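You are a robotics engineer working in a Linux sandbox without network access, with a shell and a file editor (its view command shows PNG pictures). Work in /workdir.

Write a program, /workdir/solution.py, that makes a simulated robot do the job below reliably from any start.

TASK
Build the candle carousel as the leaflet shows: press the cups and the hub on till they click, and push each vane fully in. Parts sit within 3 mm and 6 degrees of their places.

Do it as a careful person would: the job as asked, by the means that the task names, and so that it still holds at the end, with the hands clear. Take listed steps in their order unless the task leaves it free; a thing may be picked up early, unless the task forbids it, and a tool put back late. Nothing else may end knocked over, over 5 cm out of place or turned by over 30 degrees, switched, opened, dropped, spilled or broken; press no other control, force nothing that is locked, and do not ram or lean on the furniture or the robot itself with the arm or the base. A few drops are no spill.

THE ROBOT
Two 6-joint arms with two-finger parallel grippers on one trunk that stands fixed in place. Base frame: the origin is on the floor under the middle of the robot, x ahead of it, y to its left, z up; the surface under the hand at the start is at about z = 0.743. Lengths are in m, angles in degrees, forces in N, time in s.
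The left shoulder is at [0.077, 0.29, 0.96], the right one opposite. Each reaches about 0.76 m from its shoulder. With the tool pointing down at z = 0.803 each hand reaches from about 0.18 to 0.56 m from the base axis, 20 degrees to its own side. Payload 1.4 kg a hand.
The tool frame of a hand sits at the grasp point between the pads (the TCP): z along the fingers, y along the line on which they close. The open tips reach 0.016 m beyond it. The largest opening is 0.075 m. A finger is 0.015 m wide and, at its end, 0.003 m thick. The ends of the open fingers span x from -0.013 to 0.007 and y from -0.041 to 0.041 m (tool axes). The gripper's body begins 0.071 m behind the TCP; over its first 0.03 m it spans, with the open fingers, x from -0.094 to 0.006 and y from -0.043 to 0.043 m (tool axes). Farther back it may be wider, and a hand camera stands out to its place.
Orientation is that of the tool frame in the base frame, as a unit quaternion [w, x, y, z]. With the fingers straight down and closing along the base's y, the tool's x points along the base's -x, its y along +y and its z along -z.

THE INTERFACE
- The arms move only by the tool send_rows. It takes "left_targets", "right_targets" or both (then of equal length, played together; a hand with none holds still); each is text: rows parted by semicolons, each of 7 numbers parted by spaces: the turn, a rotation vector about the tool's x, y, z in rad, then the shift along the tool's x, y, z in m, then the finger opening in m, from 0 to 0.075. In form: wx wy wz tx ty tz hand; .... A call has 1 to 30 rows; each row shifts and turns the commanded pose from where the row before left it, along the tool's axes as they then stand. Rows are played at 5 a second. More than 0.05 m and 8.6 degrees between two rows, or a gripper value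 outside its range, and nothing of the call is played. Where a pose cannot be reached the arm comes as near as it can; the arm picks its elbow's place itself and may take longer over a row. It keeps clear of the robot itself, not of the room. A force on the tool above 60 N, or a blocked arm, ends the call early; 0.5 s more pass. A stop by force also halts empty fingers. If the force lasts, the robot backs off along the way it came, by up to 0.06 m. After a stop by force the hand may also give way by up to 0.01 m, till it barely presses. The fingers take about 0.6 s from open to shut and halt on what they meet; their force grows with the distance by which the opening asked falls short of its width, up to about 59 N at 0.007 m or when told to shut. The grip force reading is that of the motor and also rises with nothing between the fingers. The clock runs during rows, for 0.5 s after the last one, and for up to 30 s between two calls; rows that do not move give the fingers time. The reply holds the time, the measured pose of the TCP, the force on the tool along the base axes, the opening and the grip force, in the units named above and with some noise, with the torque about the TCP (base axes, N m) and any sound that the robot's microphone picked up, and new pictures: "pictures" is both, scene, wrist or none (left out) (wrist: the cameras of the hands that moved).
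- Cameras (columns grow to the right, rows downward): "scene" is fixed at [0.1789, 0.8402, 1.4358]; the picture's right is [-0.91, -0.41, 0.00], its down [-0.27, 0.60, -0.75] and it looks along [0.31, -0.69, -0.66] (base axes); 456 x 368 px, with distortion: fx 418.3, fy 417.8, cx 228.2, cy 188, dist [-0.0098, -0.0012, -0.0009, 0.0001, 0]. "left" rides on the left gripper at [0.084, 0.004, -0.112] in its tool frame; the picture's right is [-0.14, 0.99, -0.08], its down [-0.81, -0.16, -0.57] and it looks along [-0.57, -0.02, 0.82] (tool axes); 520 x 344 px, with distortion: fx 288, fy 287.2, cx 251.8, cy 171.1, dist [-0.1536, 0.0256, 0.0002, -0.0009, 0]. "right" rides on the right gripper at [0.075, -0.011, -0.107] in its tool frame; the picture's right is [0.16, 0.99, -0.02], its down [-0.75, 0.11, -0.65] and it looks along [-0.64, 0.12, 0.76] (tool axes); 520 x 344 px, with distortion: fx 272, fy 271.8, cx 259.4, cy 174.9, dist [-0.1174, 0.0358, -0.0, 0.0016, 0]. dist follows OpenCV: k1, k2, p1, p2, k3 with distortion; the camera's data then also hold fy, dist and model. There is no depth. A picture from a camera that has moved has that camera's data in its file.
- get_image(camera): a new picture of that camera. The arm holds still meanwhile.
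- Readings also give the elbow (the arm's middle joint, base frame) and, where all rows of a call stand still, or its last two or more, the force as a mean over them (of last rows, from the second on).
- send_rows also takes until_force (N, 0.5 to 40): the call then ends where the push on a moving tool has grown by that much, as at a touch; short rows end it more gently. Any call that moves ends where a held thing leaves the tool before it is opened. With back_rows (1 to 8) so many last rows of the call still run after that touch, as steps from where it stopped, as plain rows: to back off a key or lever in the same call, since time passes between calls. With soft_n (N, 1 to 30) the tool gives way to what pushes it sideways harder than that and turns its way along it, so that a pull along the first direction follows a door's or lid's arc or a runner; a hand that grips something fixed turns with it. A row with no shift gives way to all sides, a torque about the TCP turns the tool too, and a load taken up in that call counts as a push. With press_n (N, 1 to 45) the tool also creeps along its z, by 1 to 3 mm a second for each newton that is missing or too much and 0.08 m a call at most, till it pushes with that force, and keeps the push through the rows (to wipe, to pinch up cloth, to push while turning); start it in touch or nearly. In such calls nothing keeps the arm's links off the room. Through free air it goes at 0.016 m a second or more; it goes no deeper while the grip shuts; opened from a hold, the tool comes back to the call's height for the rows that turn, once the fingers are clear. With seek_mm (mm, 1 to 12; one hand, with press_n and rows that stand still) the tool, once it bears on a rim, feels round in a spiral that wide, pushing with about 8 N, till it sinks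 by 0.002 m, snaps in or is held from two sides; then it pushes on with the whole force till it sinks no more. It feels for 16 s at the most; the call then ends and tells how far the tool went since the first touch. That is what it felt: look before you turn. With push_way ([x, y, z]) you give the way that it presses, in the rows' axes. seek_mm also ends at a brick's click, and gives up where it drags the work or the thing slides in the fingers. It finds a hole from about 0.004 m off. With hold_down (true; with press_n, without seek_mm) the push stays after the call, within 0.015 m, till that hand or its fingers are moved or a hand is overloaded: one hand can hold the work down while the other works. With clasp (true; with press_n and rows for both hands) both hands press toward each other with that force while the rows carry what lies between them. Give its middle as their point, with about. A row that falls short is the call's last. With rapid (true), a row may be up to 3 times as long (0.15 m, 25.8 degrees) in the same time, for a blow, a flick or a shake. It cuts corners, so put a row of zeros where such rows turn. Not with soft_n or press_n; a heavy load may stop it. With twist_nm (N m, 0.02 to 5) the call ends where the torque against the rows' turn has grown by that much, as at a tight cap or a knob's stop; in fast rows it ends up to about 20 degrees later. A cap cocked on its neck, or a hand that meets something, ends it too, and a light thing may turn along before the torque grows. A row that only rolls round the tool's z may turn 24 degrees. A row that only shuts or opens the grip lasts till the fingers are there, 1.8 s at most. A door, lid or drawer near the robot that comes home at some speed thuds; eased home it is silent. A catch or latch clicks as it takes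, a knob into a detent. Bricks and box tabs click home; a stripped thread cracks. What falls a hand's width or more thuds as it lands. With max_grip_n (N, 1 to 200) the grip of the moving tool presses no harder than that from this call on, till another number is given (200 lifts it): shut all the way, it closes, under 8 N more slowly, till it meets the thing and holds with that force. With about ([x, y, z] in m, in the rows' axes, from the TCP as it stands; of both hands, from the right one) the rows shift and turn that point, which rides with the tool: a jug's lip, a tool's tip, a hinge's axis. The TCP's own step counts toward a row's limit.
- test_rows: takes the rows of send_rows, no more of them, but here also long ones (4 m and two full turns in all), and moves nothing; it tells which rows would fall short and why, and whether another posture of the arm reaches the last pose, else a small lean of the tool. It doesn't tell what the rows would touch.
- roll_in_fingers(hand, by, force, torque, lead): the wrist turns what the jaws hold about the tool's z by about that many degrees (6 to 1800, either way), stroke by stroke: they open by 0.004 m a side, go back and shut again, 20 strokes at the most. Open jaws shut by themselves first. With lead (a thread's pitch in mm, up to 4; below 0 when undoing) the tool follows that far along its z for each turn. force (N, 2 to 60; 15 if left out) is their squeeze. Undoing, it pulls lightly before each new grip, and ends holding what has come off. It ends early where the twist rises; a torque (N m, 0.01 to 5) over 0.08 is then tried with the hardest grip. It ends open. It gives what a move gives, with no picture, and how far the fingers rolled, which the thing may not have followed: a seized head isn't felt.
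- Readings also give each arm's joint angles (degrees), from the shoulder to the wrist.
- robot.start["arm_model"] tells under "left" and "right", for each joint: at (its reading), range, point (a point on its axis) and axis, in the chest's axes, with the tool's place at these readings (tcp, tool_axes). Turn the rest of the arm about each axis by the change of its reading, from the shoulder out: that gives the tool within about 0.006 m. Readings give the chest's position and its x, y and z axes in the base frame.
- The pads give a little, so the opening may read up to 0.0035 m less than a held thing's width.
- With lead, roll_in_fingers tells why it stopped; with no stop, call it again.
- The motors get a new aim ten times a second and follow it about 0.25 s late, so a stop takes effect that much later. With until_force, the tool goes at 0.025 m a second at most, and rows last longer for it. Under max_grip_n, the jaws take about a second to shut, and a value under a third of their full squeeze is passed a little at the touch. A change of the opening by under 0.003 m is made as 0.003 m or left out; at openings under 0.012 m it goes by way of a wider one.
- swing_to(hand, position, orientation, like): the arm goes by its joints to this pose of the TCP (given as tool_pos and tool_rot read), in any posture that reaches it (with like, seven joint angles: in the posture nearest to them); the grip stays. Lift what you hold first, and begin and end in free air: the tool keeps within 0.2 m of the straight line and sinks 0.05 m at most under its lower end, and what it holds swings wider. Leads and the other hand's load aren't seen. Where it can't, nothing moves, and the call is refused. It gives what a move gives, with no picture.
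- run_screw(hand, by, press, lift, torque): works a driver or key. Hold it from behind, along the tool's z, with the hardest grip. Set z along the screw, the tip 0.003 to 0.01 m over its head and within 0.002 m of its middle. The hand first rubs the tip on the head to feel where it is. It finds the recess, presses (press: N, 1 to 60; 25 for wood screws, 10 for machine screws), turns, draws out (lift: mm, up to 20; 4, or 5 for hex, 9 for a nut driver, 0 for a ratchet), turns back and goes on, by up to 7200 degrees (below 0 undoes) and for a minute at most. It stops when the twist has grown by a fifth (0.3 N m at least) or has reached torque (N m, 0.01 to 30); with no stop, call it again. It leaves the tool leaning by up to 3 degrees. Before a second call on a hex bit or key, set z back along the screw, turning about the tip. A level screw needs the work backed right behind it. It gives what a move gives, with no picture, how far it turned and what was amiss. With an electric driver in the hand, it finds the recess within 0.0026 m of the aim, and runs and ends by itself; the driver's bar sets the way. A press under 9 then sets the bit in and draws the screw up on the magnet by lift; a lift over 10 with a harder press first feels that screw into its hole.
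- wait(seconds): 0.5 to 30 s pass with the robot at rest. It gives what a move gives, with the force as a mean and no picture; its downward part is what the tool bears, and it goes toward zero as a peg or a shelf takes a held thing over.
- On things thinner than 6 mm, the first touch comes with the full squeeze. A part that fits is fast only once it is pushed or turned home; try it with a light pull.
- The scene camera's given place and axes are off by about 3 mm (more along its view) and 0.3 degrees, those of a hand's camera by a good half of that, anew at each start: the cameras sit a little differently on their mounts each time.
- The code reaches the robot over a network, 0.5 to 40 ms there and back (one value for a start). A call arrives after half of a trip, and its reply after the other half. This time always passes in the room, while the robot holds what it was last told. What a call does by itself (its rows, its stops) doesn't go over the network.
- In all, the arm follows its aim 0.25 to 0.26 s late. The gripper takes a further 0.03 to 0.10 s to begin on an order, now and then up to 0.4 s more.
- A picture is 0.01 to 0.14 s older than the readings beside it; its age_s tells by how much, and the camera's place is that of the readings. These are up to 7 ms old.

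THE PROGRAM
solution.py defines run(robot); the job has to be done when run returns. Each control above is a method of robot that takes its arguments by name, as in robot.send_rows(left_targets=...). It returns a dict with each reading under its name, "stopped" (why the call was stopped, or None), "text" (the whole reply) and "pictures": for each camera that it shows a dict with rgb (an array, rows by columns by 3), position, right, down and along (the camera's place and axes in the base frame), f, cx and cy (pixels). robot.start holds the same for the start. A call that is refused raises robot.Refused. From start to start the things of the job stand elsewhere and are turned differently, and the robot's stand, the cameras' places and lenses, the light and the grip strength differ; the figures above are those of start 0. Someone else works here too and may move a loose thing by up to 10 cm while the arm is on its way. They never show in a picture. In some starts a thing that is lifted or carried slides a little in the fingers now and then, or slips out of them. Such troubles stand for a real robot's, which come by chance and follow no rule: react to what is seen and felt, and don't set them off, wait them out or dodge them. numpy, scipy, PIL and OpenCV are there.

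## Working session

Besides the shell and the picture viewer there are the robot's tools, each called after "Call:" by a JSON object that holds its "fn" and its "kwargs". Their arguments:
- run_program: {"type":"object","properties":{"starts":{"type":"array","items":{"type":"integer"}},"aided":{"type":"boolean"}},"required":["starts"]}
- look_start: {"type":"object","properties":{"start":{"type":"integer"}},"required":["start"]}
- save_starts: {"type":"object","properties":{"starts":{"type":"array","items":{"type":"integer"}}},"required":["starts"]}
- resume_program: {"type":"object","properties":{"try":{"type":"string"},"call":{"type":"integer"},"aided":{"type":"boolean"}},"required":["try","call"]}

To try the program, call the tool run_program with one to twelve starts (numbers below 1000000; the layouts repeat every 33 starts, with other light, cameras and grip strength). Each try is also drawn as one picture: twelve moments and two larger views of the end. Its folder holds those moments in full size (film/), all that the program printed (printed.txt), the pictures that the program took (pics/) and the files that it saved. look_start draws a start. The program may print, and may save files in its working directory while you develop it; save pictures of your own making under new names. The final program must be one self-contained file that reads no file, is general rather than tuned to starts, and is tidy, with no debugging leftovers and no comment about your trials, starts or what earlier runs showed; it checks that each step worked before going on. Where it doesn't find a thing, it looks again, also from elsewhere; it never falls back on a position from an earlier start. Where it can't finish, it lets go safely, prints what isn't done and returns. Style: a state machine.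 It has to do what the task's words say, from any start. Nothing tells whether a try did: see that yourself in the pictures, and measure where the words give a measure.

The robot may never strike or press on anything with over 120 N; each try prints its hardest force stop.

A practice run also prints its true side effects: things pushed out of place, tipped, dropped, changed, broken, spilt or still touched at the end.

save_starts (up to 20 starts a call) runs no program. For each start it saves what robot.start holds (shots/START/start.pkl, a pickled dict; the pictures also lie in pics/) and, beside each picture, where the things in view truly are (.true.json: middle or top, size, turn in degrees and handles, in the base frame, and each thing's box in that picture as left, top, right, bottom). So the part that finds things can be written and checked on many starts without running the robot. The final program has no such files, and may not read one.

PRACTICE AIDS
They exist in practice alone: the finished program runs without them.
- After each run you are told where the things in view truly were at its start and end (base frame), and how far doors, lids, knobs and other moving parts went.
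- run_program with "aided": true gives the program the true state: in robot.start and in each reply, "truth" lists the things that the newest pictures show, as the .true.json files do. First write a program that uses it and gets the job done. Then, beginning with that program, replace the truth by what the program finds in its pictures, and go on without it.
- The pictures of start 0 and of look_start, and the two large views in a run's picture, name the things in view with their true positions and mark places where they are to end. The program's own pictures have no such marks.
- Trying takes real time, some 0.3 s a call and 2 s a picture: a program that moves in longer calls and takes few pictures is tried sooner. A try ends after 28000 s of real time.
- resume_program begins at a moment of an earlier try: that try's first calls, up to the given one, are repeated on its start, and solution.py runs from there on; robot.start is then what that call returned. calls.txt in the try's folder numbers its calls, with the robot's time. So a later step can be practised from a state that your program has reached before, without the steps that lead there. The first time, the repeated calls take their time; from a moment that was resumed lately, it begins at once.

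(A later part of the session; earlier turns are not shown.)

Call:
{"fn": "run_program", "kwargs": {"starts": [127,129,130,136,139,140,141,142,143,145,146,185], "aided": true}}

```text
start 127: the program ran to its end; ended at 2246 s after 1676 calls; force stops 0; side effects: none; picture: runs/067_start127/film.png
truly, at the start (base frame, m): carousel foot middle [0.536, 0.066, 0.774], turned 172.0 degrees; carousel spindle middle [0.645, -0.255, 0.844], turned -46.0 degrees; little fir middle [0.323, -0.052, 0.767], turned 121.0 degrees; little fir middle [0.385, 0.333, 0.767], turned 139.0 degrees; little fir middle [0.279, 0.391, 0.767], turned 0.0 degrees; red candle middle [0.305, 0.104, 0.771], turned -170.0 degrees; red candle middle [0.341, 0.127, 0.771], turned -45.0 degrees; red candle middle [0.506, -0.095, 0.771], turned 167.0 degrees; red candle middle [0.349, 0.022, 0.771], turned -130.0 degrees; fan vane middle [0.449, 0.404, 0.751], turned -80.0 degrees; fan vane middle [0.511, 0.415, 0.751], turned -80.0 degrees; fan vane middle [0.572, 0.427, 0.751], turned -80.0 degrees; fan vane middle [0.471, 0.285, 0.751], turned -80.0 degrees; fan vane middle [0.533, 0.296, 0.751], turned -80.0 degrees; fan vane middle [0.594, 0.307, 0.751], turned -80.0 degrees; candle cup middle [0.348, -0.24, 0.749], turned 81.0 degrees
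truly, at the end (base frame, m): carousel foot middle [0.461, -0.102, 0.774], turned -154.0 degrees; carousel spindle middle [0.461, -0.102, 0.87], turned -63.0 degrees; little fir middle [0.5, -0.127, 0.803], turned -1.0 degrees; little fir middle [0.463, -0.056, 0.803], turned -13.0 degrees; little fir middle [0.42, -0.123, 0.803], turned -77.0 degrees; red candle middle [0.492, -0.01, 0.805], turned 156.0 degrees; red candle middle [0.551, -0.134, 0.805], turned -93.0 degrees; red candle middle [0.429, -0.193, 0.805], turned 148.0 degrees; red candle middle [0.369, -0.07, 0.805], turned -136.0 degrees; fan vane middle [0.407, -0.149, 0.977], turned -139.0 degrees; fan vane middle [0.474, -0.171, 0.977], turned -79.0 degrees; fan vane middle [0.393, -0.079, 0.977], turned 161.0 degrees; fan vane middle [0.447, -0.032, 0.977], turned 101.0 degrees; fan vane middle [0.514, -0.055, 0.977], turned 41.0 degrees; fan vane middle [0.528, -0.125, 0.977], turned -19.0 degrees; candle cup middle [0.492, -0.011, 0.768], turned -14.0 degrees
A cup is fitted.
A cup is fitted.
A cup is fitted.
A cup is fitted.
A candle is fitted.
A candle is fitted.
A candle is fitted.
A candle is fitted.
A spindle is fitted.
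A fir is fitted.
A fir is fitted.
A fir is fitted.
A hub is fitted.
A vane is fitted.
The vane did not go home; trying again.
A vane is fitted.
A vane is fitted.
A vane is fitted.
A vane is fitted.
The vane did not go home; trying again.
A vane is fitted.
The carousel is built.

start 129: the program ran to its end; ended at 3914 s after 2660 calls; force stops 0; side effects: none; picture: runs/067_start129/film.png
truly, at the start (base frame, m): carousel foot middle [0.525, -0.086, 0.77], turned -82.0 degrees; carousel spindle middle [0.552, -0.309, 0.838], turned -100.0 degrees; little fir middle [0.444, -0.303, 0.764], turned -62.0 degrees; little fir middle [0.377, 0.298, 0.764], turned 162.0 degrees; little fir middle [0.632, 0.355, 0.764], turned 163.0 degrees; red candle middle [0.346, -0.269, 0.767], turned 148.0 degrees; red candle middle [0.331, -0.175, 0.767], turned 26.0 degrees; red candle middle [0.377, -0.09, 0.767], turned -5.0 degrees; red candle middle [0.457, -0.24, 0.767], turned -40.0 degrees; fan vane middle [0.535, 0.236, 0.747], turned -93.0 degrees; fan vane middle [0.595, 0.233, 0.747], turned -93.0 degrees; fan vane middle [0.654, 0.23, 0.747], turned -93.0 degrees; fan vane middle [0.528, 0.109, 0.747], turned -93.0 degrees; fan vane middle [0.588, 0.106, 0.747], turned -93.0 degrees; fan vane middle [0.648, 0.103, 0.747], turned -93.0 degrees; candle cup middle [0.353, -0.355, 0.746], turned -120.0 degrees
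truly, at the end (base frame, m): carousel foot middle [0.397, -0.141, 0.77], turned -65.0 degrees; carousel spindle middle [0.397, -0.141, 0.863], turned 99.0 degrees; little fir middle [0.441, -0.134, 0.798], turned 161.0 degrees; little fir middle [0.369, -0.106, 0.798], turned 24.0 degrees; little fir middle [0.381, -0.183, 0.798], turned -96.0 degrees; red candle middle [0.485, -0.173, 0.8], turned 98.0 degrees; red candle middle [0.429, -0.053, 0.8], turned 34.0 degrees; red candle middle [0.365, -0.228, 0.8], turned -24.0 degrees; red candle middle [0.31, -0.108, 0.801], turned -12.0 degrees; fan vane middle [0.345, -0.187, 0.967], turned -139.0 degrees; fan vane middle [0.332, -0.119, 0.967], turned 161.0 degrees; fan vane middle [0.383, -0.072, 0.966], turned 101.0 degrees; fan vane middle [0.463, -0.163, 0.967], turned -19.0 degrees; fan vane middle [0.449, -0.095, 0.967], turned 41.0 degrees; fan vane middle [0.411, -0.21, 0.967], turned -79.0 degrees; candle cup middle [0.365, -0.228, 0.765], turned -95.0 degrees
A cup is fitted.
A cup is fitted.
A cup is fitted.
A cup is fitted.
A candle is fitted.
A candle is fitted.
A candle is fitted.
A candle is fitted.
A spindle is fitted.
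A fir is fitted.
A fir is fitted.
A fir is fitted.
A hub is fitted.
A vane is fitted.
A vane is fitted.
A vane is fitted.
A vane is fitted.
A vane is fitted.
A vane is fitted.
Not done: a vane is not fully home.

start 130: the program ran to its end; ended at 2579 s after 1878 calls; force stops 0; side effects: none; picture: runs/067_start130/film.png
truly, at the start (base frame, m): carousel foot middle [0.463, 0.016, 0.777], turned -103.0 degrees; carousel spindle middle [0.484, -0.261, 0.84], turned -75.0 degrees; little fir middle [0.279, 0.284, 0.771], turned 67.0 degrees; little fir middle [0.278, 0.412, 0.771], turned 73.0 degrees; little fir middle [0.388, -0.37, 0.771], turned -8.0 degrees; red candle middle [0.385, -0.15, 0.774], turned -151.0 degrees; red candle middle [0.447, -0.388, 0.774], turned 172.0 degrees; red candle middle [0.372, 0.279, 0.774], turned -57.0 degrees; red candle middle [0.315, -0.291, 0.774], turned 68.0 degrees; fan vane middle [0.468, 0.371, 0.758], turned -93.0 degrees; fan vane middle [0.528, 0.368, 0.758], turned -93.0 degrees; fan vane middle [0.589, 0.365, 0.758], turned -93.0 degrees; fan vane middle [0.461, 0.239, 0.758], turned -93.0 degrees; fan vane middle [0.521, 0.236, 0.758], turned -93.0 degrees; fan vane middle [0.581, 0.232, 0.758], turned -93.0 degrees; candle cup middle [0.298, 0.121, 0.755], turned -48.0 degrees
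truly, at the end (base frame, m): carousel foot middle [0.447, -0.069, 0.777], turned -59.0 degrees; carousel spindle middle [0.447, -0.069, 0.863], turned 49.0 degrees; little fir middle [0.478, -0.096, 0.803], turned 101.0 degrees; little fir middle [0.408, -0.083, 0.803], turned 34.0 degrees; little fir middle [0.454, -0.029, 0.803], turned -108.0 degrees; red candle middle [0.467, 0.014, 0.805], turned -90.0 degrees; red candle middle [0.426, -0.153, 0.805], turned -157.0 degrees; red candle middle [0.363, -0.049, 0.805], turned -102.0 degrees; red candle middle [0.53, -0.09, 0.805], turned 55.0 degrees; fan vane middle [0.385, -0.088, 0.958], turned -164.0 degrees; fan vane middle [0.432, -0.132, 0.958], turned -104.0 degrees; fan vane middle [0.401, -0.026, 0.958], turned 137.0 degrees; fan vane middle [0.462, -0.007, 0.958], turned 76.0 degrees; fan vane middle [0.507, -0.051, 0.959], turned 17.0 degrees; fan vane middle [0.493, -0.113, 0.958], turned -43.0 degrees; candle cup middle [0.467, 0.014, 0.772], turned 42.0 degrees
Setback in 'review': a foot is not where it was
A cup is fitted.
A cup is fitted.
A cup is fitted.
A cup is fitted.
A candle is fitted.
A candle is fitted.
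A candle is fitted.
A candle is fitted.
A spindle is fitted.
A fir is fitted.
A fir is fitted.
A fir is fitted.
A hub is fitted.
The vane did not go home; trying again.
A vane is fitted.
A vane is fitted.
Setback in 'grasp': the fingers closed to 0 mm, which does not suit the vane
Setback in 'approach': a vane is not where it was
Setback in 'approach': a vane is not where it was
Setback in 'approach': a vane is not where it was
Setback in 'grasp': the fingers closed to 0 mm, which does not suit the vane
A vane is fitted.
A vane is fitted.
A vane is fitted.
A vane is fitted.
The carousel is built.

start 136: the program ran to its end; ended at 2345 s after 1790 calls; force stops 0; side effects: none; picture: runs/067_start136/film.png
truly, at the start (base frame, m): carousel foot middle [0.503, 0.124, 0.786], turned -83.0 degrees; carousel spindle middle [0.608, -0.098, 0.855], turned -84.0 degrees; little fir middle [0.368, -0.048, 0.779], turned -145.0 degrees; little fir middle [0.385, 0.45, 0.779], turned -159.0 degrees; little fir middle [0.478, -0.077, 0.779], turned -165.0 degrees; red candle middle [0.688, 0.159, 0.783], turned 13.0 degrees; red candle middle [0.35, 0.208, 0.783], turned -13.0 degrees; red candle middle [0.403, 0.616, 0.783], turned -75.0 degrees; red candle middle [0.329, 0.018, 0.783], turned 53.0 degrees; fan vane middle [0.48, 0.464, 0.762], turned -86.0 degrees; fan vane middle [0.548, 0.469, 0.762], turned -86.0 degrees; fan vane middle [0.615, 0.474, 0.762], turned -86.0 degrees; fan vane middle [0.49, 0.327, 0.762], turned -86.0 degrees; fan vane middle [0.558, 0.332, 0.762], turned -86.0 degrees; fan vane middle [0.625, 0.337, 0.762], turned -86.0 degrees; candle cup middle [0.346, 0.095, 0.761], turned 8.0 degrees
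truly, at the end (base frame, m): carousel foot middle [0.373, 0.039, 0.786], turned -58.0 degrees; carousel spindle middle [0.373, 0.039, 0.881], turned -174.0 degrees; little fir middle [0.368, 0.084, 0.814], turned 87.0 degrees; little fir middle [0.414, 0.02, 0.814], turned 3.0 degrees; little fir middle [0.336, 0.012, 0.814], turned 114.0 degrees; red candle middle [0.35, -0.055, 0.817], turned -46.0 degrees; red candle middle [0.466, 0.017, 0.816], turned -11.0 degrees; red candle middle [0.394, 0.132, 0.817], turned -151.0 degrees; red candle middle [0.28, 0.06, 0.817], turned 71.0 degrees; fan vane middle [0.379, -0.032, 0.987], turned -85.0 degrees; fan vane middle [0.315, -0.002, 0.987], turned -145.0 degrees; fan vane middle [0.309, 0.068, 0.987], turned 155.0 degrees; fan vane middle [0.43, 0.079, 0.987], turned 35.0 degrees; fan vane middle [0.366, 0.109, 0.987], turned 95.0 degrees; fan vane middle [0.437, 0.009, 0.987], turned -25.0 degrees; candle cup middle [0.351, -0.054, 0.781], turned -36.0 degrees
A cup is fitted.
A cup is fitted.
A cup is fitted.
A cup is fitted.
A candle is fitted.
A candle is fitted.
A candle is fitted.
A candle is fitted.
A spindle is fitted.
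A fir is fitted.
A fir is fitted.
A fir is fitted.
A hub is fitted.
A vane is fitted.
A vane is fitted.
A vane is fitted.
A vane is fitted.
A vane is fitted.
A vane is fitted.
The carousel is built.

start 139: the program ran to its end; ended at 2449 s after 1742 calls; force stops 0; side effects: none; picture: runs/067_start139/film.png
truly, at the start (base frame, m): carousel foot middle [0.471, 0.018, 0.767], turned -75.0 degrees; carousel spindle middle [0.524, -0.269, 0.829], turned -46.0 degrees; little fir middle [0.498, -0.163, 0.761], turned 50.0 degrees; little fir middle [0.378, -0.345, 0.761], turned -170.0 degrees; little fir middle [0.326, 0.527, 0.761], turned 172.0 degrees; red candle middle [0.327, -0.41, 0.764], turned -50.0 degrees; red candle middle [0.388, 0.47, 0.764], turned -146.0 degrees; red candle middle [0.607, -0.053, 0.764], turned 76.0 degrees; red candle middle [0.646, 0.476, 0.764], turned -123.0 degrees; fan vane middle [0.452, 0.338, 0.748], turned -81.0 degrees; fan vane middle [0.51, 0.347, 0.748], turned -81.0 degrees; fan vane middle [0.568, 0.356, 0.748], turned -81.0 degrees; fan vane middle [0.473, 0.205, 0.748], turned -81.0 degrees; fan vane middle [0.531, 0.214, 0.748], turned -81.0 degrees; fan vane middle [0.59, 0.224, 0.748], turned -81.0 degrees; candle cup middle [0.217, -0.313, 0.745], turned 142.0 degrees
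truly, at the end (base frame, m): carousel foot middle [0.356, -0.056, 0.767], turned -49.0 degrees; carousel spindle middle [0.356, -0.056, 0.851], turned 129.0 degrees; little fir middle [0.318, -0.041, 0.792], turned 135.0 degrees; little fir middle [0.388, -0.031, 0.792], turned 100.0 degrees; little fir middle [0.362, -0.096, 0.792], turned 178.0 degrees; red candle middle [0.441, -0.061, 0.794], turned 74.0 degrees; red candle middle [0.271, -0.05, 0.794], turned 143.0 degrees; fan vane middle [0.397, 0.0, 0.945], turned 53.0 degrees; fan vane middle [0.426, -0.064, 0.944], turned -7.0 degrees; fan vane middle [0.381, -0.114, 0.946], turned -66.0 degrees; fan vane middle [0.258, -0.11, 0.748], turned -129.0 degrees; fan vane middle [0.294, -0.049, 0.946], turned 174.0 degrees; candle cup middle [0.271, -0.05, 0.762], turned -47.0 degrees; fan hub middle [0.356, -0.056, 0.959], turned -126.0 degrees; blue lead middle [0.386, 0.576, 0.734]; soap middle [0.376, -0.607, 0.74], turned -99.0 degrees
A cup is fitted.
A cup is fitted.
A cup is fitted.
A cup is fitted.
A candle is fitted.
A candle is fitted.
A candle is fitted.
A candle is fitted.
A spindle is fitted.
A fir is fitted.
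A fir is fitted.
A fir is fitted.
A hub is fitted.
Setback in 'align': the vane does not show over its seat
The vane did not go home; trying again.
Setback in 'inspect': a vane is not where it was
A vane is fitted.
A vane is fitted.
A vane is fitted.
A vane is fitted.
A vane is fitted.
Setback in 'choose': no way to fit a vane
Setback in 'choose': no way to fit a vane
Setback in 'choose': no way to fit a vane
Setback in 'choose': no way to fit a vane
Setback in 'choose': no way to fit a vane
Setback in 'choose': no way to fit a vane
Setback in 'choose': no way to fit a vane
Setback in 'choose': no way to fit a vane
Setback in 'choose': no way to fit a vane
Setback in 'choose': no way to fit a vane
Not done: 1 x vane not fitted, a vane is not fully home, a vane is not fully home, a vane is not fully home.

start 140: the program ran to its end; ended at 2252 s after 1630 calls; force stops 2, the hardest at 60 N; side effects: none; picture: runs/067_start140/film.png
truly, at the start (base frame, m): carousel foot middle [0.44, 0.045, 0.767], turned -102.0 degrees; carousel spindle middle [0.508, -0.205, 0.831], turned 67.0 degrees; little fir middle [0.304, 0.381, 0.761], turned 173.0 degrees; little fir middle [0.276, 0.265, 0.761], turned 129.0 degrees; little fir middle [0.331, -0.24, 0.761], turned -172.0 degrees; red candle middle [0.266, 0.078, 0.764], turned -101.0 degrees; red candle middle [0.626, -0.057, 0.764], turned -79.0 degrees; red candle middle [0.217, 0.409, 0.764], turned 3.0 degrees; red candle middle [0.383, -0.416, 0.764], turned -175.0 degrees; fan vane middle [0.4, 0.44, 0.747], turned -79.0 degrees; fan vane middle [0.464, 0.452, 0.747], turned -79.0 degrees; fan vane middle [0.527, 0.465, 0.747], turned -79.0 degrees; fan vane middle [0.428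, 0.302, 0.747], turned -79.0 degrees; fan vane middle [0.491, 0.314, 0.747], turned -79.0 degrees; fan vane middle [0.554, 0.327, 0.747], turned -79.0 degrees; candle cup middle [0.581, 0.058, 0.745], turned -135.0 degrees
truly, at the end (base frame, m): carousel foot middle [0.4, 0.012, 0.767], turned -129.0 degrees; carousel spindle middle [0.4, 0.012, 0.855], turned -56.0 degrees; little fir middle [0.365, -0.012, 0.794], turned -17.0 degrees; little fir middle [0.397, 0.054, 0.794], turned -72.0 degrees; little fir middle [0.438, -0.007, 0.794], turned 41.0 degrees; red candle middle [0.391, 0.099, 0.795], turned -126.0 degrees; red candle middle [0.312, 0.003, 0.795], turned -56.0 degrees; red candle middle [0.487, 0.02, 0.795], turned 53.0 degrees; red candle middle [0.408, -0.076, 0.795], turned -125.0 degrees; fan vane middle [0.356, -0.036, 0.953], turned -132.0 degrees; fan vane middle [0.337, 0.025, 0.953], turned 169.0 degrees; fan vane middle [0.38, 0.074, 0.953], turned 108.0 degrees; fan vane middle [0.444, 0.06, 0.953], turned 48.0 degrees; fan vane middle [0.464, -0.002, 0.953], turned -12.0 degrees; fan vane middle [0.42, -0.05, 0.953], turned -72.0 degrees; candle cup middle [0.488, 0.021, 0.762], turned 36.0 degrees
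Setback in 'approach': a cup is not where it was
A cup is fitted.
Setback in 'press': stopped in row 3 (right hand): the force on the tool passed its limit at 60 N (the readings are from after the stop); the commanded pose is now the measured one
The cup did not go home; trying again.
A cup is fitted.
Setback in 'press': stopped in row 2 (right hand): the force on the tool passed its limit at 60 N (the readings are from after the stop); the commanded pose is now the measured one
The cup did not go home; trying again.
A cup is fitted.
A cup is fitted.
A candle is fitted.
A candle is fitted.
A candle is fitted.
A candle is fitted.
A spindle is fitted.
A fir is fitted.
A fir is fitted.
A fir is fitted.
A hub is fitted.
A vane is fitted.
A vane is fitted.
A vane is fitted.
A vane is fitted.
A vane is fitted.
The vane did not go home; trying again.
A vane is fitted.
The carousel is built.

start 141: the program ran to its end; ended at 2000 s after 1507 calls; force stops 0; side effects: none; picture: runs/067_start141/film.png
truly, at the start (base frame, m): carousel foot middle [0.432, -0.005, 0.779], turned -84.0 degrees; carousel spindle middle [0.53, -0.249, 0.842], turned 175.0 degrees; little fir middle [0.287, -0.253, 0.774], turned 8.0 degrees; little fir middle [0.362, 0.246, 0.774], turned 151.0 degrees; little fir middle [0.218, -0.363, 0.774], turned -58.0 degrees; red candle middle [0.257, 0.315, 0.777], turned 89.0 degrees; red candle middle [0.246, -0.06, 0.777], turned 171.0 degrees; red candle middle [0.49, -0.365, 0.777], turned 16.0 degrees; red candle middle [0.41, -0.45, 0.777], turned -53.0 degrees; fan vane middle [0.446, 0.296, 0.761], turned -90.0 degrees; fan vane middle [0.509, 0.295, 0.761], turned -90.0 degrees; fan vane middle [0.572, 0.295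, 0.761], turned -90.0 degrees; fan vane middle [0.445, 0.174, 0.761], turned -90.0 degrees; fan vane middle [0.508, 0.174, 0.761], turned -90.0 degrees; fan vane middle [0.571, 0.173, 0.761], turned -90.0 degrees; candle cup middle [0.408, -0.261, 0.758], turned -119.0 degrees
truly, at the end (base frame, m): carousel foot middle [0.409, -0.109, 0.779], turned -62.0 degrees; carousel spindle middle [0.409, -0.109, 0.865], turned 42.0 degrees; little fir middle [0.436, -0.14, 0.805], turned -114.0 degrees; little fir middle [0.422, -0.071, 0.805], turned -32.0 degrees; little fir middle [0.369, -0.118, 0.805], turned 88.0 degrees; red candle middle [0.491, -0.134, 0.807], turned 27.0 degrees; red candle middle [0.434, -0.027, 0.807], turned -162.0 degrees; red candle middle [0.327, -0.085, 0.807], turned 74.0 degrees; red candle middle [0.385, -0.191, 0.807], turned -10.0 degrees; fan vane middle [0.353, -0.139, 0.96], turned -152.0 degrees; fan vane middle [0.407, -0.173, 0.96], turned -93.0 degrees; fan vane middle [0.356, -0.076, 0.96], turned 147.0 degrees; fan vane middle [0.412, -0.046, 0.96], turned 87.0 degrees; fan vane middle [0.465, -0.08, 0.96], turned 28.0 degrees; fan vane middle [0.463, -0.143, 0.96], turned -33.0 degrees; candle cup middle [0.491, -0.134, 0.775], turned -59.0 degrees
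Setback in 'approach': a foot is not where it was
A cup is fitted.
A cup is fitted.
A cup is fitted.
A cup is fitted.
A candle is fitted.
A candle is fitted.
A candle is fitted.
A candle is fitted.
A spindle is fitted.
A fir is fitted.
A fir is fitted.
A fir is fitted.
A hub is fitted.
A vane is fitted.
A vane is fitted.
A vane is fitted.
A vane is fitted.
A vane is fitted.
A vane is fitted.
The carousel is built.

start 142: the program ran to its end; ended at 2316 s after 1718 calls; force stops 1, the hardest at 60 N; side effects: none; picture: runs/067_start142/film.png
truly, at the start (base frame, m): carousel foot middle [0.466, 0.093, 0.778], turned -93.0 degrees; carousel spindle middle [0.635, -0.065, 0.844], turned -140.0 degrees; little fir middle [0.332, -0.194, 0.772], turned 155.0 degrees; little fir middle [0.583, -0.27, 0.772], turned -26.0 degrees; little fir middle [0.486, -0.207, 0.772], turned 3.0 degrees; red candle middle [0.389, -0.176, 0.775], turned 64.0 degrees; red candle middle [0.311, 0.365, 0.775], turned 17.0 degrees; red candle middle [0.37, 0.552, 0.775], turned -28.0 degrees; red candle middle [0.269, 0.457, 0.775], turned 41.0 degrees; fan vane middle [0.467, 0.474, 0.758], turned -77.0 degrees; fan vane middle [0.533, 0.489, 0.758], turned -77.0 degrees; fan vane middle [0.601, 0.503, 0.758], turned -76.0 degrees; fan vane middle [0.498, 0.343, 0.758], turned -77.0 degrees; fan vane middle [0.563, 0.358, 0.758], turned -77.0 degrees; fan vane middle [0.629, 0.373, 0.758], turned -77.0 degrees; candle cup middle [0.338, -0.034, 0.755], turned -35.0 degrees
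truly, at the end (base frame, m): carousel foot middle [0.447, 0.052, 0.778], turned 148.0 degrees; carousel spindle middle [0.447, 0.052, 0.869], turned 8.0 degrees; little fir middle [0.453, 0.009, 0.806], turned -37.0 degrees; little fir middle [0.481, 0.079, 0.806], turned 147.0 degrees; little fir middle [0.406, 0.068, 0.806], turned 88.0 degrees; red candle middle [0.468, -0.037, 0.808], turned 77.0 degrees; red candle middle [0.426, 0.14, 0.808], turned -61.0 degrees; red candle middle [0.359, 0.031, 0.808], turned -121.0 degrees; red candle middle [0.535, 0.073, 0.808], turned -66.0 degrees; fan vane middle [0.381, 0.061, 0.969], turned 172.0 degrees; fan vane middle [0.421, 0.115, 0.969], turned 112.0 degrees; fan vane middle [0.406, -0.001, 0.97], turned -128.0 degrees; fan vane middle [0.472, -0.01, 0.969], turned -68.0 degrees; fan vane middle [0.513, 0.042, 0.969], turned -8.0 degrees; fan vane middle [0.488, 0.104, 0.97], turned 52.0 degrees; candle cup middle [0.535, 0.073, 0.773], turned -88.0 degrees
Setback in 'press': stopped in row 2 (left hand): the force on the tool passed its limit at 60 N (the readings are from after the stop); the commanded pose is now the measured one
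The cup did not go home; trying again.
A cup is fitted.
A cup is fitted.
A cup is fitted.
A cup is fitted.
A candle is fitted.
A candle is fitted.
A candle is fitted.
A candle is fitted.
A spindle is fitted.
A fir is fitted.
A fir is fitted.
A fir is fitted.
A hub is fitted.
A vane is fitted.
A vane is fitted.
A vane is fitted.
A vane is fitted.
A vane is fitted.
A vane is fitted.
The carousel is built.

start 143: the program ran to its end; ended at 2469 s after 1800 calls; force stops 3, the hardest at 60 N; side effects: none; picture: runs/067_start143/film.png
truly, at the start (base frame, m): carousel foot middle [0.483, -0.02, 0.778], turned -83.0 degrees; carousel spindle middle [0.577, -0.377, 0.843], turned -164.0 degrees; little fir middle [0.348, 0.304, 0.772], turned -22.0 degrees; little fir middle [0.453, 0.413, 0.772], turned -4.0 degrees; little fir middle [0.628, -0.077, 0.772], turned -58.0 degrees; red candle middle [0.303, -0.062, 0.775], turned 124.0 degrees; red candle middle [0.322, 0.362, 0.775], turned -152.0 degrees; red candle middle [0.303, -0.259, 0.775], turned -144.0 degrees; red candle middle [0.291, -0.427, 0.775], turned 162.0 degrees; fan vane middle [0.524, 0.321, 0.757], turned -94.0 degrees; fan vane middle [0.583, 0.317, 0.757], turned -94.0 degrees; fan vane middle [0.642, 0.312, 0.757], turned -94.0 degrees; fan vane middle [0.515, 0.195, 0.757], turned -94.0 degrees; fan vane middle [0.574, 0.191, 0.757], turned -94.0 degrees; fan vane middle [0.634, 0.186, 0.757], turned -94.0 degrees; candle cup middle [0.361, -0.223, 0.756], turned -114.0 degrees
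truly, at the end (base frame, m): carousel foot middle [0.421, -0.078, 0.778], turned -61.0 degrees; carousel spindle middle [0.421, -0.077, 0.866], turned -35.0 degrees; little fir middle [0.403, -0.039, 0.805], turned 142.0 degrees; little fir middle [0.397, -0.112, 0.805], turned 7.0 degrees; little fir middle [0.463, -0.081, 0.805], turned 41.0 degrees; red candle middle [0.506, -0.102, 0.807], turned 94.0 degrees; red candle middle [0.446, 0.007, 0.807], turned 132.0 degrees; red candle middle [0.336, -0.053, 0.807], turned -128.0 degrees; fan vane middle [0.413, -0.012, 0.965], turned 96.0 degrees; fan vane middle [0.361, -0.051, 0.965], turned 156.0 degrees; fan vane middle [0.369, -0.117, 0.965], turned -144.0 degrees; fan vane middle [0.481, -0.103, 0.965], turned -24.0 degrees; fan vane middle [0.429, -0.142, 0.965], turned -84.0 degrees; fan vane middle [0.474, -0.038, 0.965], turned 36.0 degrees; candle cup middle [0.336, -0.053, 0.773], turned -85.0 degrees; candle cup middle [0.446, 0.007, 0.773], turned 91.0 degrees
Setback in 'press': stopped in row 3 (right hand): the force on the tool passed its limit at 60 N (the readings are from after the stop); the commanded pose is now the measured one
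The cup did not go home; trying again.
A cup is fitted.
Setback in 'press': stopped in row 3 (right hand): the force on the tool passed its limit at 60 N (the readings are from after the stop); the commanded pose is now the measured one
The cup did not go home; trying again.
A cup is fitted.
A cup is fitted.
Setback in 'press': stopped in row 3 (right hand): the force on the tool passed its limit at 60 N (the readings are from after the stop); the commanded pose is now the measured one
The cup did not go home; trying again.
A cup is fitted.
A candle is fitted.
A candle is fitted.
A candle is fitted.
A candle is fitted.
A spindle is fitted.
A fir is fitted.
A fir is fitted.
A fir is fitted.
A hub is fitted.
A vane is fitted.
A vane is fitted.
A vane is fitted.
The vane did not go home; trying again.
A vane is fitted.
A vane is fitted.
The vane did not go home; trying again.
The vane did not go home; trying again.
Setback in 'align': left hand out of reach, approached as far as the arm can
The vane did not go home; trying again.
Setback in 'back_out': left hand out of reach, approached as far as the arm can
The vane did not go home; trying again.
A vane is fitted.
The carousel is built.

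start 145: the program ran to its end; ended at 2372 s after 1723 calls; force stops 0; side effects: none; picture: runs/067_start145/film.png
truly, at the start (base frame, m): carousel foot middle [0.499, 0.039, 0.786], turned -111.0 degrees; carousel spindle middle [0.641, -0.181, 0.85], turned 171.0 degrees; little fir middle [0.374, -0.419, 0.78], turned -78.0 degrees; little fir middle [0.394, 0.381, 0.78], turned 0.0 degrees; little fir middle [0.72, -0.029, 0.78], turned 8.0 degrees; red candle middle [0.385, 0.422, 0.783], turned 36.0 degrees; red candle middle [0.392, -0.291, 0.783], turned 77.0 degrees; red candle middle [0.512, -0.284, 0.783], turned -166.0 degrees; red candle middle [0.364, 0.125, 0.783], turned -145.0 degrees; fan vane middle [0.556, 0.369, 0.766], turned -81.0 degrees; fan vane middle [0.618, 0.379, 0.766], turned -81.0 degrees; fan vane middle [0.68, 0.388, 0.766], turned -81.0 degrees; fan vane middle [0.576, 0.24, 0.766], turned -81.0 degrees; fan vane middle [0.638, 0.249, 0.766], turned -81.0 degrees; fan vane middle [0.7, 0.259, 0.766], turned -81.0 degrees; candle cup middle [0.407, -0.175, 0.763], turned 126.0 degrees
truly, at the end (base frame, m): carousel foot middle [0.408, -0.006, 0.786], turned 141.0 degrees; carousel spindle middle [0.409, -0.006, 0.874], turned 101.0 degrees; little fir middle [0.38, 0.026, 0.812], turned -82.0 degrees; little fir middle [0.45, 0.002, 0.812], turned 160.0 degrees; little fir middle [0.395, -0.046, 0.812], turned 174.0 degrees; red candle middle [0.418, -0.093, 0.815], turned -64.0 degrees; red candle middle [0.496, 0.004, 0.815], turned 116.0 degrees; red candle middle [0.399, 0.081, 0.814], turned -117.0 degrees; red candle middle [0.321, -0.016, 0.815], turned -171.0 degrees; fan vane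 middle [0.404, -0.071, 0.972], turned -94.0 degrees; fan vane middle [0.35, -0.035, 0.972], turned -154.0 degrees; fan vane middle [0.355, 0.03, 0.972], turned 146.0 degrees; fan vane middle [0.413, 0.059, 0.972], turned 86.0 degrees; fan vane middle [0.466, 0.023, 0.972], turned 27.0 degrees; fan vane middle [0.463, -0.042, 0.972], turned -34.0 degrees; candle cup middle [0.321, -0.016, 0.781], turned 58.0 degrees
A cup is fitted.
A cup is fitted.
A cup is fitted.
A cup is fitted.
A candle is fitted.
A candle is fitted.
A candle is fitted.
A candle is fitted.
A spindle is fitted.
A fir is fitted.
A fir is fitted.
A fir is fitted.
A hub is fitted.
A vane is fitted.
A vane is fitted.
A vane is fitted.
A vane is fitted.
A vane is fitted.
A vane is fitted.
The carousel is built.

start 146: the program ran to its end; ended at 2444 s after 1809 calls; force stops 0; side effects: none; picture: runs/067_start146/film.png
truly, at the start (base frame, m): carousel foot middle [0.604, -0.062, 0.786], turned -77.0 degrees; carousel spindle middle [0.691, -0.323, 0.852], turned -147.0 degrees; little fir middle [0.759, -0.059, 0.78], turned -105.0 degrees; little fir middle [0.616, -0.21, 0.78], turned -113.0 degrees; little fir middle [0.434, 0.397, 0.78], turned -129.0 degrees; red candle middle [0.398, 0.35, 0.783], turned 94.0 degrees; red candle middle [0.523, -0.27, 0.783], turned -116.0 degrees; red candle middle [0.485, 0.434, 0.783], turned -20.0 degrees; red candle middle [0.501, -0.238, 0.783], turned 39.0 degrees; fan vane middle [0.512, 0.335, 0.765], turned -87.0 degrees; fan vane middle [0.579, 0.339, 0.765], turned -87.0 degrees; fan vane middle [0.646, 0.343, 0.765], turned -87.0 degrees; fan vane middle [0.519, 0.205, 0.765], turned -87.0 degrees; fan vane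 middle [0.586, 0.209, 0.765], turned -87.0 degrees; fan vane middle [0.653, 0.213, 0.765], turned -87.0 degrees; candle cup middle [0.394, -0.168, 0.763], turned 135.0 degrees
truly, at the end (base frame, m): carousel foot middle [0.424, -0.088, 0.786], turned -61.0 degrees; carousel spindle middle [0.424, -0.088, 0.876], turned 49.0 degrees; little fir middle [0.383, -0.102, 0.813], turned -177.0 degrees; little fir middle [0.432, -0.045, 0.813], turned 92.0 degrees; little fir middle [0.456, -0.117, 0.813], turned -35.0 degrees; red candle middle [0.448, -0.001, 0.815], turned 47.0 degrees; red candle middle [0.399, -0.175, 0.816], turned -101.0 degrees; red candle middle [0.337, -0.063, 0.815], turned -85.0 degrees; red candle middle [0.511, -0.113, 0.815], turned 97.0 degrees; fan vane middle [0.426, -0.155, 0.977], turned -88.0 degrees; fan vane middle [0.367, -0.124, 0.977], turned -148.0 degrees; fan vane middle [0.365, -0.057, 0.977], turned 152.0 degrees; fan vane middle [0.48, -0.052, 0.977], turned 32.0 degrees; fan vane middle [0.421, -0.021, 0.977], turned 92.0 degrees; fan vane middle [0.483, -0.119, 0.977], turned -28.0 degrees; candle cup middle [0.511, -0.113, 0.781], turned 124.0 degrees
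A cup is fitted.
A cup is fitted.
A cup is fitted.
A cup is fitted.
A candle is fitted.
A candle is fitted.
A candle is fitted.
A candle is fitted.
A spindle is fitted.
A fir is fitted.
A fir is fitted.
A fir is fitted.
A hub is fitted.
A vane is fitted.
A vane is fitted.
A vane is fitted.
A vane is fitted.
A vane is fitted.
A vane is fitted.
The carousel is built.

start 185: the program ran to its end; ended at 2770 s after 2007 calls; force stops 0; side effects: none; picture: runs/067_start185/film.png
truly, at the start (base frame, m): carousel foot middle [0.553, -0.076, 0.773], turned -85.0 degrees; carousel spindle middle [0.669, -0.313, 0.84], turned 6.0 degrees; little fir middle [0.394, -0.415, 0.767], turned 61.0 degrees; little fir middle [0.539, 0.475, 0.767], turned -159.0 degrees; little fir middle [0.535, -0.286, 0.767], turned 172.0 degrees; red candle middle [0.574, -0.417, 0.77], turned 115.0 degrees; red candle middle [0.35, -0.38, 0.77], turned 67.0 degrees; red candle middle [0.363, 0.061, 0.77], turned 166.0 degrees; red candle middle [0.438, 0.374, 0.77], turned 141.0 degrees; fan vane middle [0.557, 0.268, 0.752], turned -94.0 degrees; fan vane middle [0.624, 0.263, 0.752], turned -94.0 degrees; fan vane middle [0.692, 0.258, 0.752], turned -94.0 degrees; fan vane middle [0.547, 0.13, 0.752], turned -94.0 degrees; fan vane middle [0.614, 0.125, 0.752], turned -94.0 degrees; fan vane middle [0.682, 0.121, 0.752], turned -94.0 degrees; candle cup middle [0.439, -0.287, 0.75], turned 150.0 degrees
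truly, at the end (base frame, m): carousel foot middle [0.414, -0.132, 0.773], turned -65.0 degrees; carousel spindle middle [0.413, -0.132, 0.864], turned -107.0 degrees; little fir middle [0.371, -0.12, 0.801], turned 29.0 degrees; little fir middle [0.424, -0.175, 0.801], turned 1.0 degrees; little fir middle [0.445, -0.102, 0.801], turned 62.0 degrees; red candle middle [0.383, -0.218, 0.804], turned 139.0 degrees; red candle middle [0.499, -0.163, 0.803], turned 108.0 degrees; red candle middle [0.328, -0.102, 0.803], turned 165.0 degrees; red candle middle [0.445, -0.046, 0.803], turned 76.0 degrees; fan vane middle [0.395, -0.197, 0.965], turned -106.0 degrees; fan vane middle [0.348, -0.148, 0.965], turned -166.0 degrees; fan vane middle [0.366, -0.083, 0.965], turned 134.0 degrees; fan vane middle [0.479, -0.116, 0.965], turned 14.0 degrees; fan vane middle [0.432, -0.067, 0.965], turned 74.0 degrees; fan vane middle [0.46, -0.181, 0.965], turned -46.0 degrees; candle cup middle [0.328, -0.101, 0.769], turned -168.0 degrees
A cup is fitted.
A cup is fitted.
A cup is fitted.
A cup is fitted.
A candle is fitted.
A candle is fitted.
A candle is fitted.
A candle is fitted.
A spindle is fitted.
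A fir is fitted.
A fir is fitted.
A fir is fitted.
A hub is fitted.
A vane is fitted.
A vane is fitted.
The vane did not go home; trying again.
A vane is fitted.
A vane is fitted.
Setback in 'lift': stopped in row 6 (left hand): the held thing left the tool; the commanded pose is now the measured one
A vane is fitted.
A vane is fitted.
The carousel is built.
```

```bash
cd /workdir; wc -l src/*.py; ls runs | tail -20
```

```text
   240 src/a_kin.py
   167 src/b_view.py
   323 src/c_parts.py
   224 src/d_arm.py
   129 src/e_plan.py
   203 src/f_find.py
   262 src/g_bench.py
   405 src/h_jobs.py
   521 src/i_task.py
  2474 total
064_start123
064_start126
064_start170
065_start152
066_start132
066_start133
066_start134
066_start135
067_start127
067_start129
067_start130
067_start136
067_start139
067_start140
067_start141
067_start142
067_start143
067_start145
067_start146
067_start185
```

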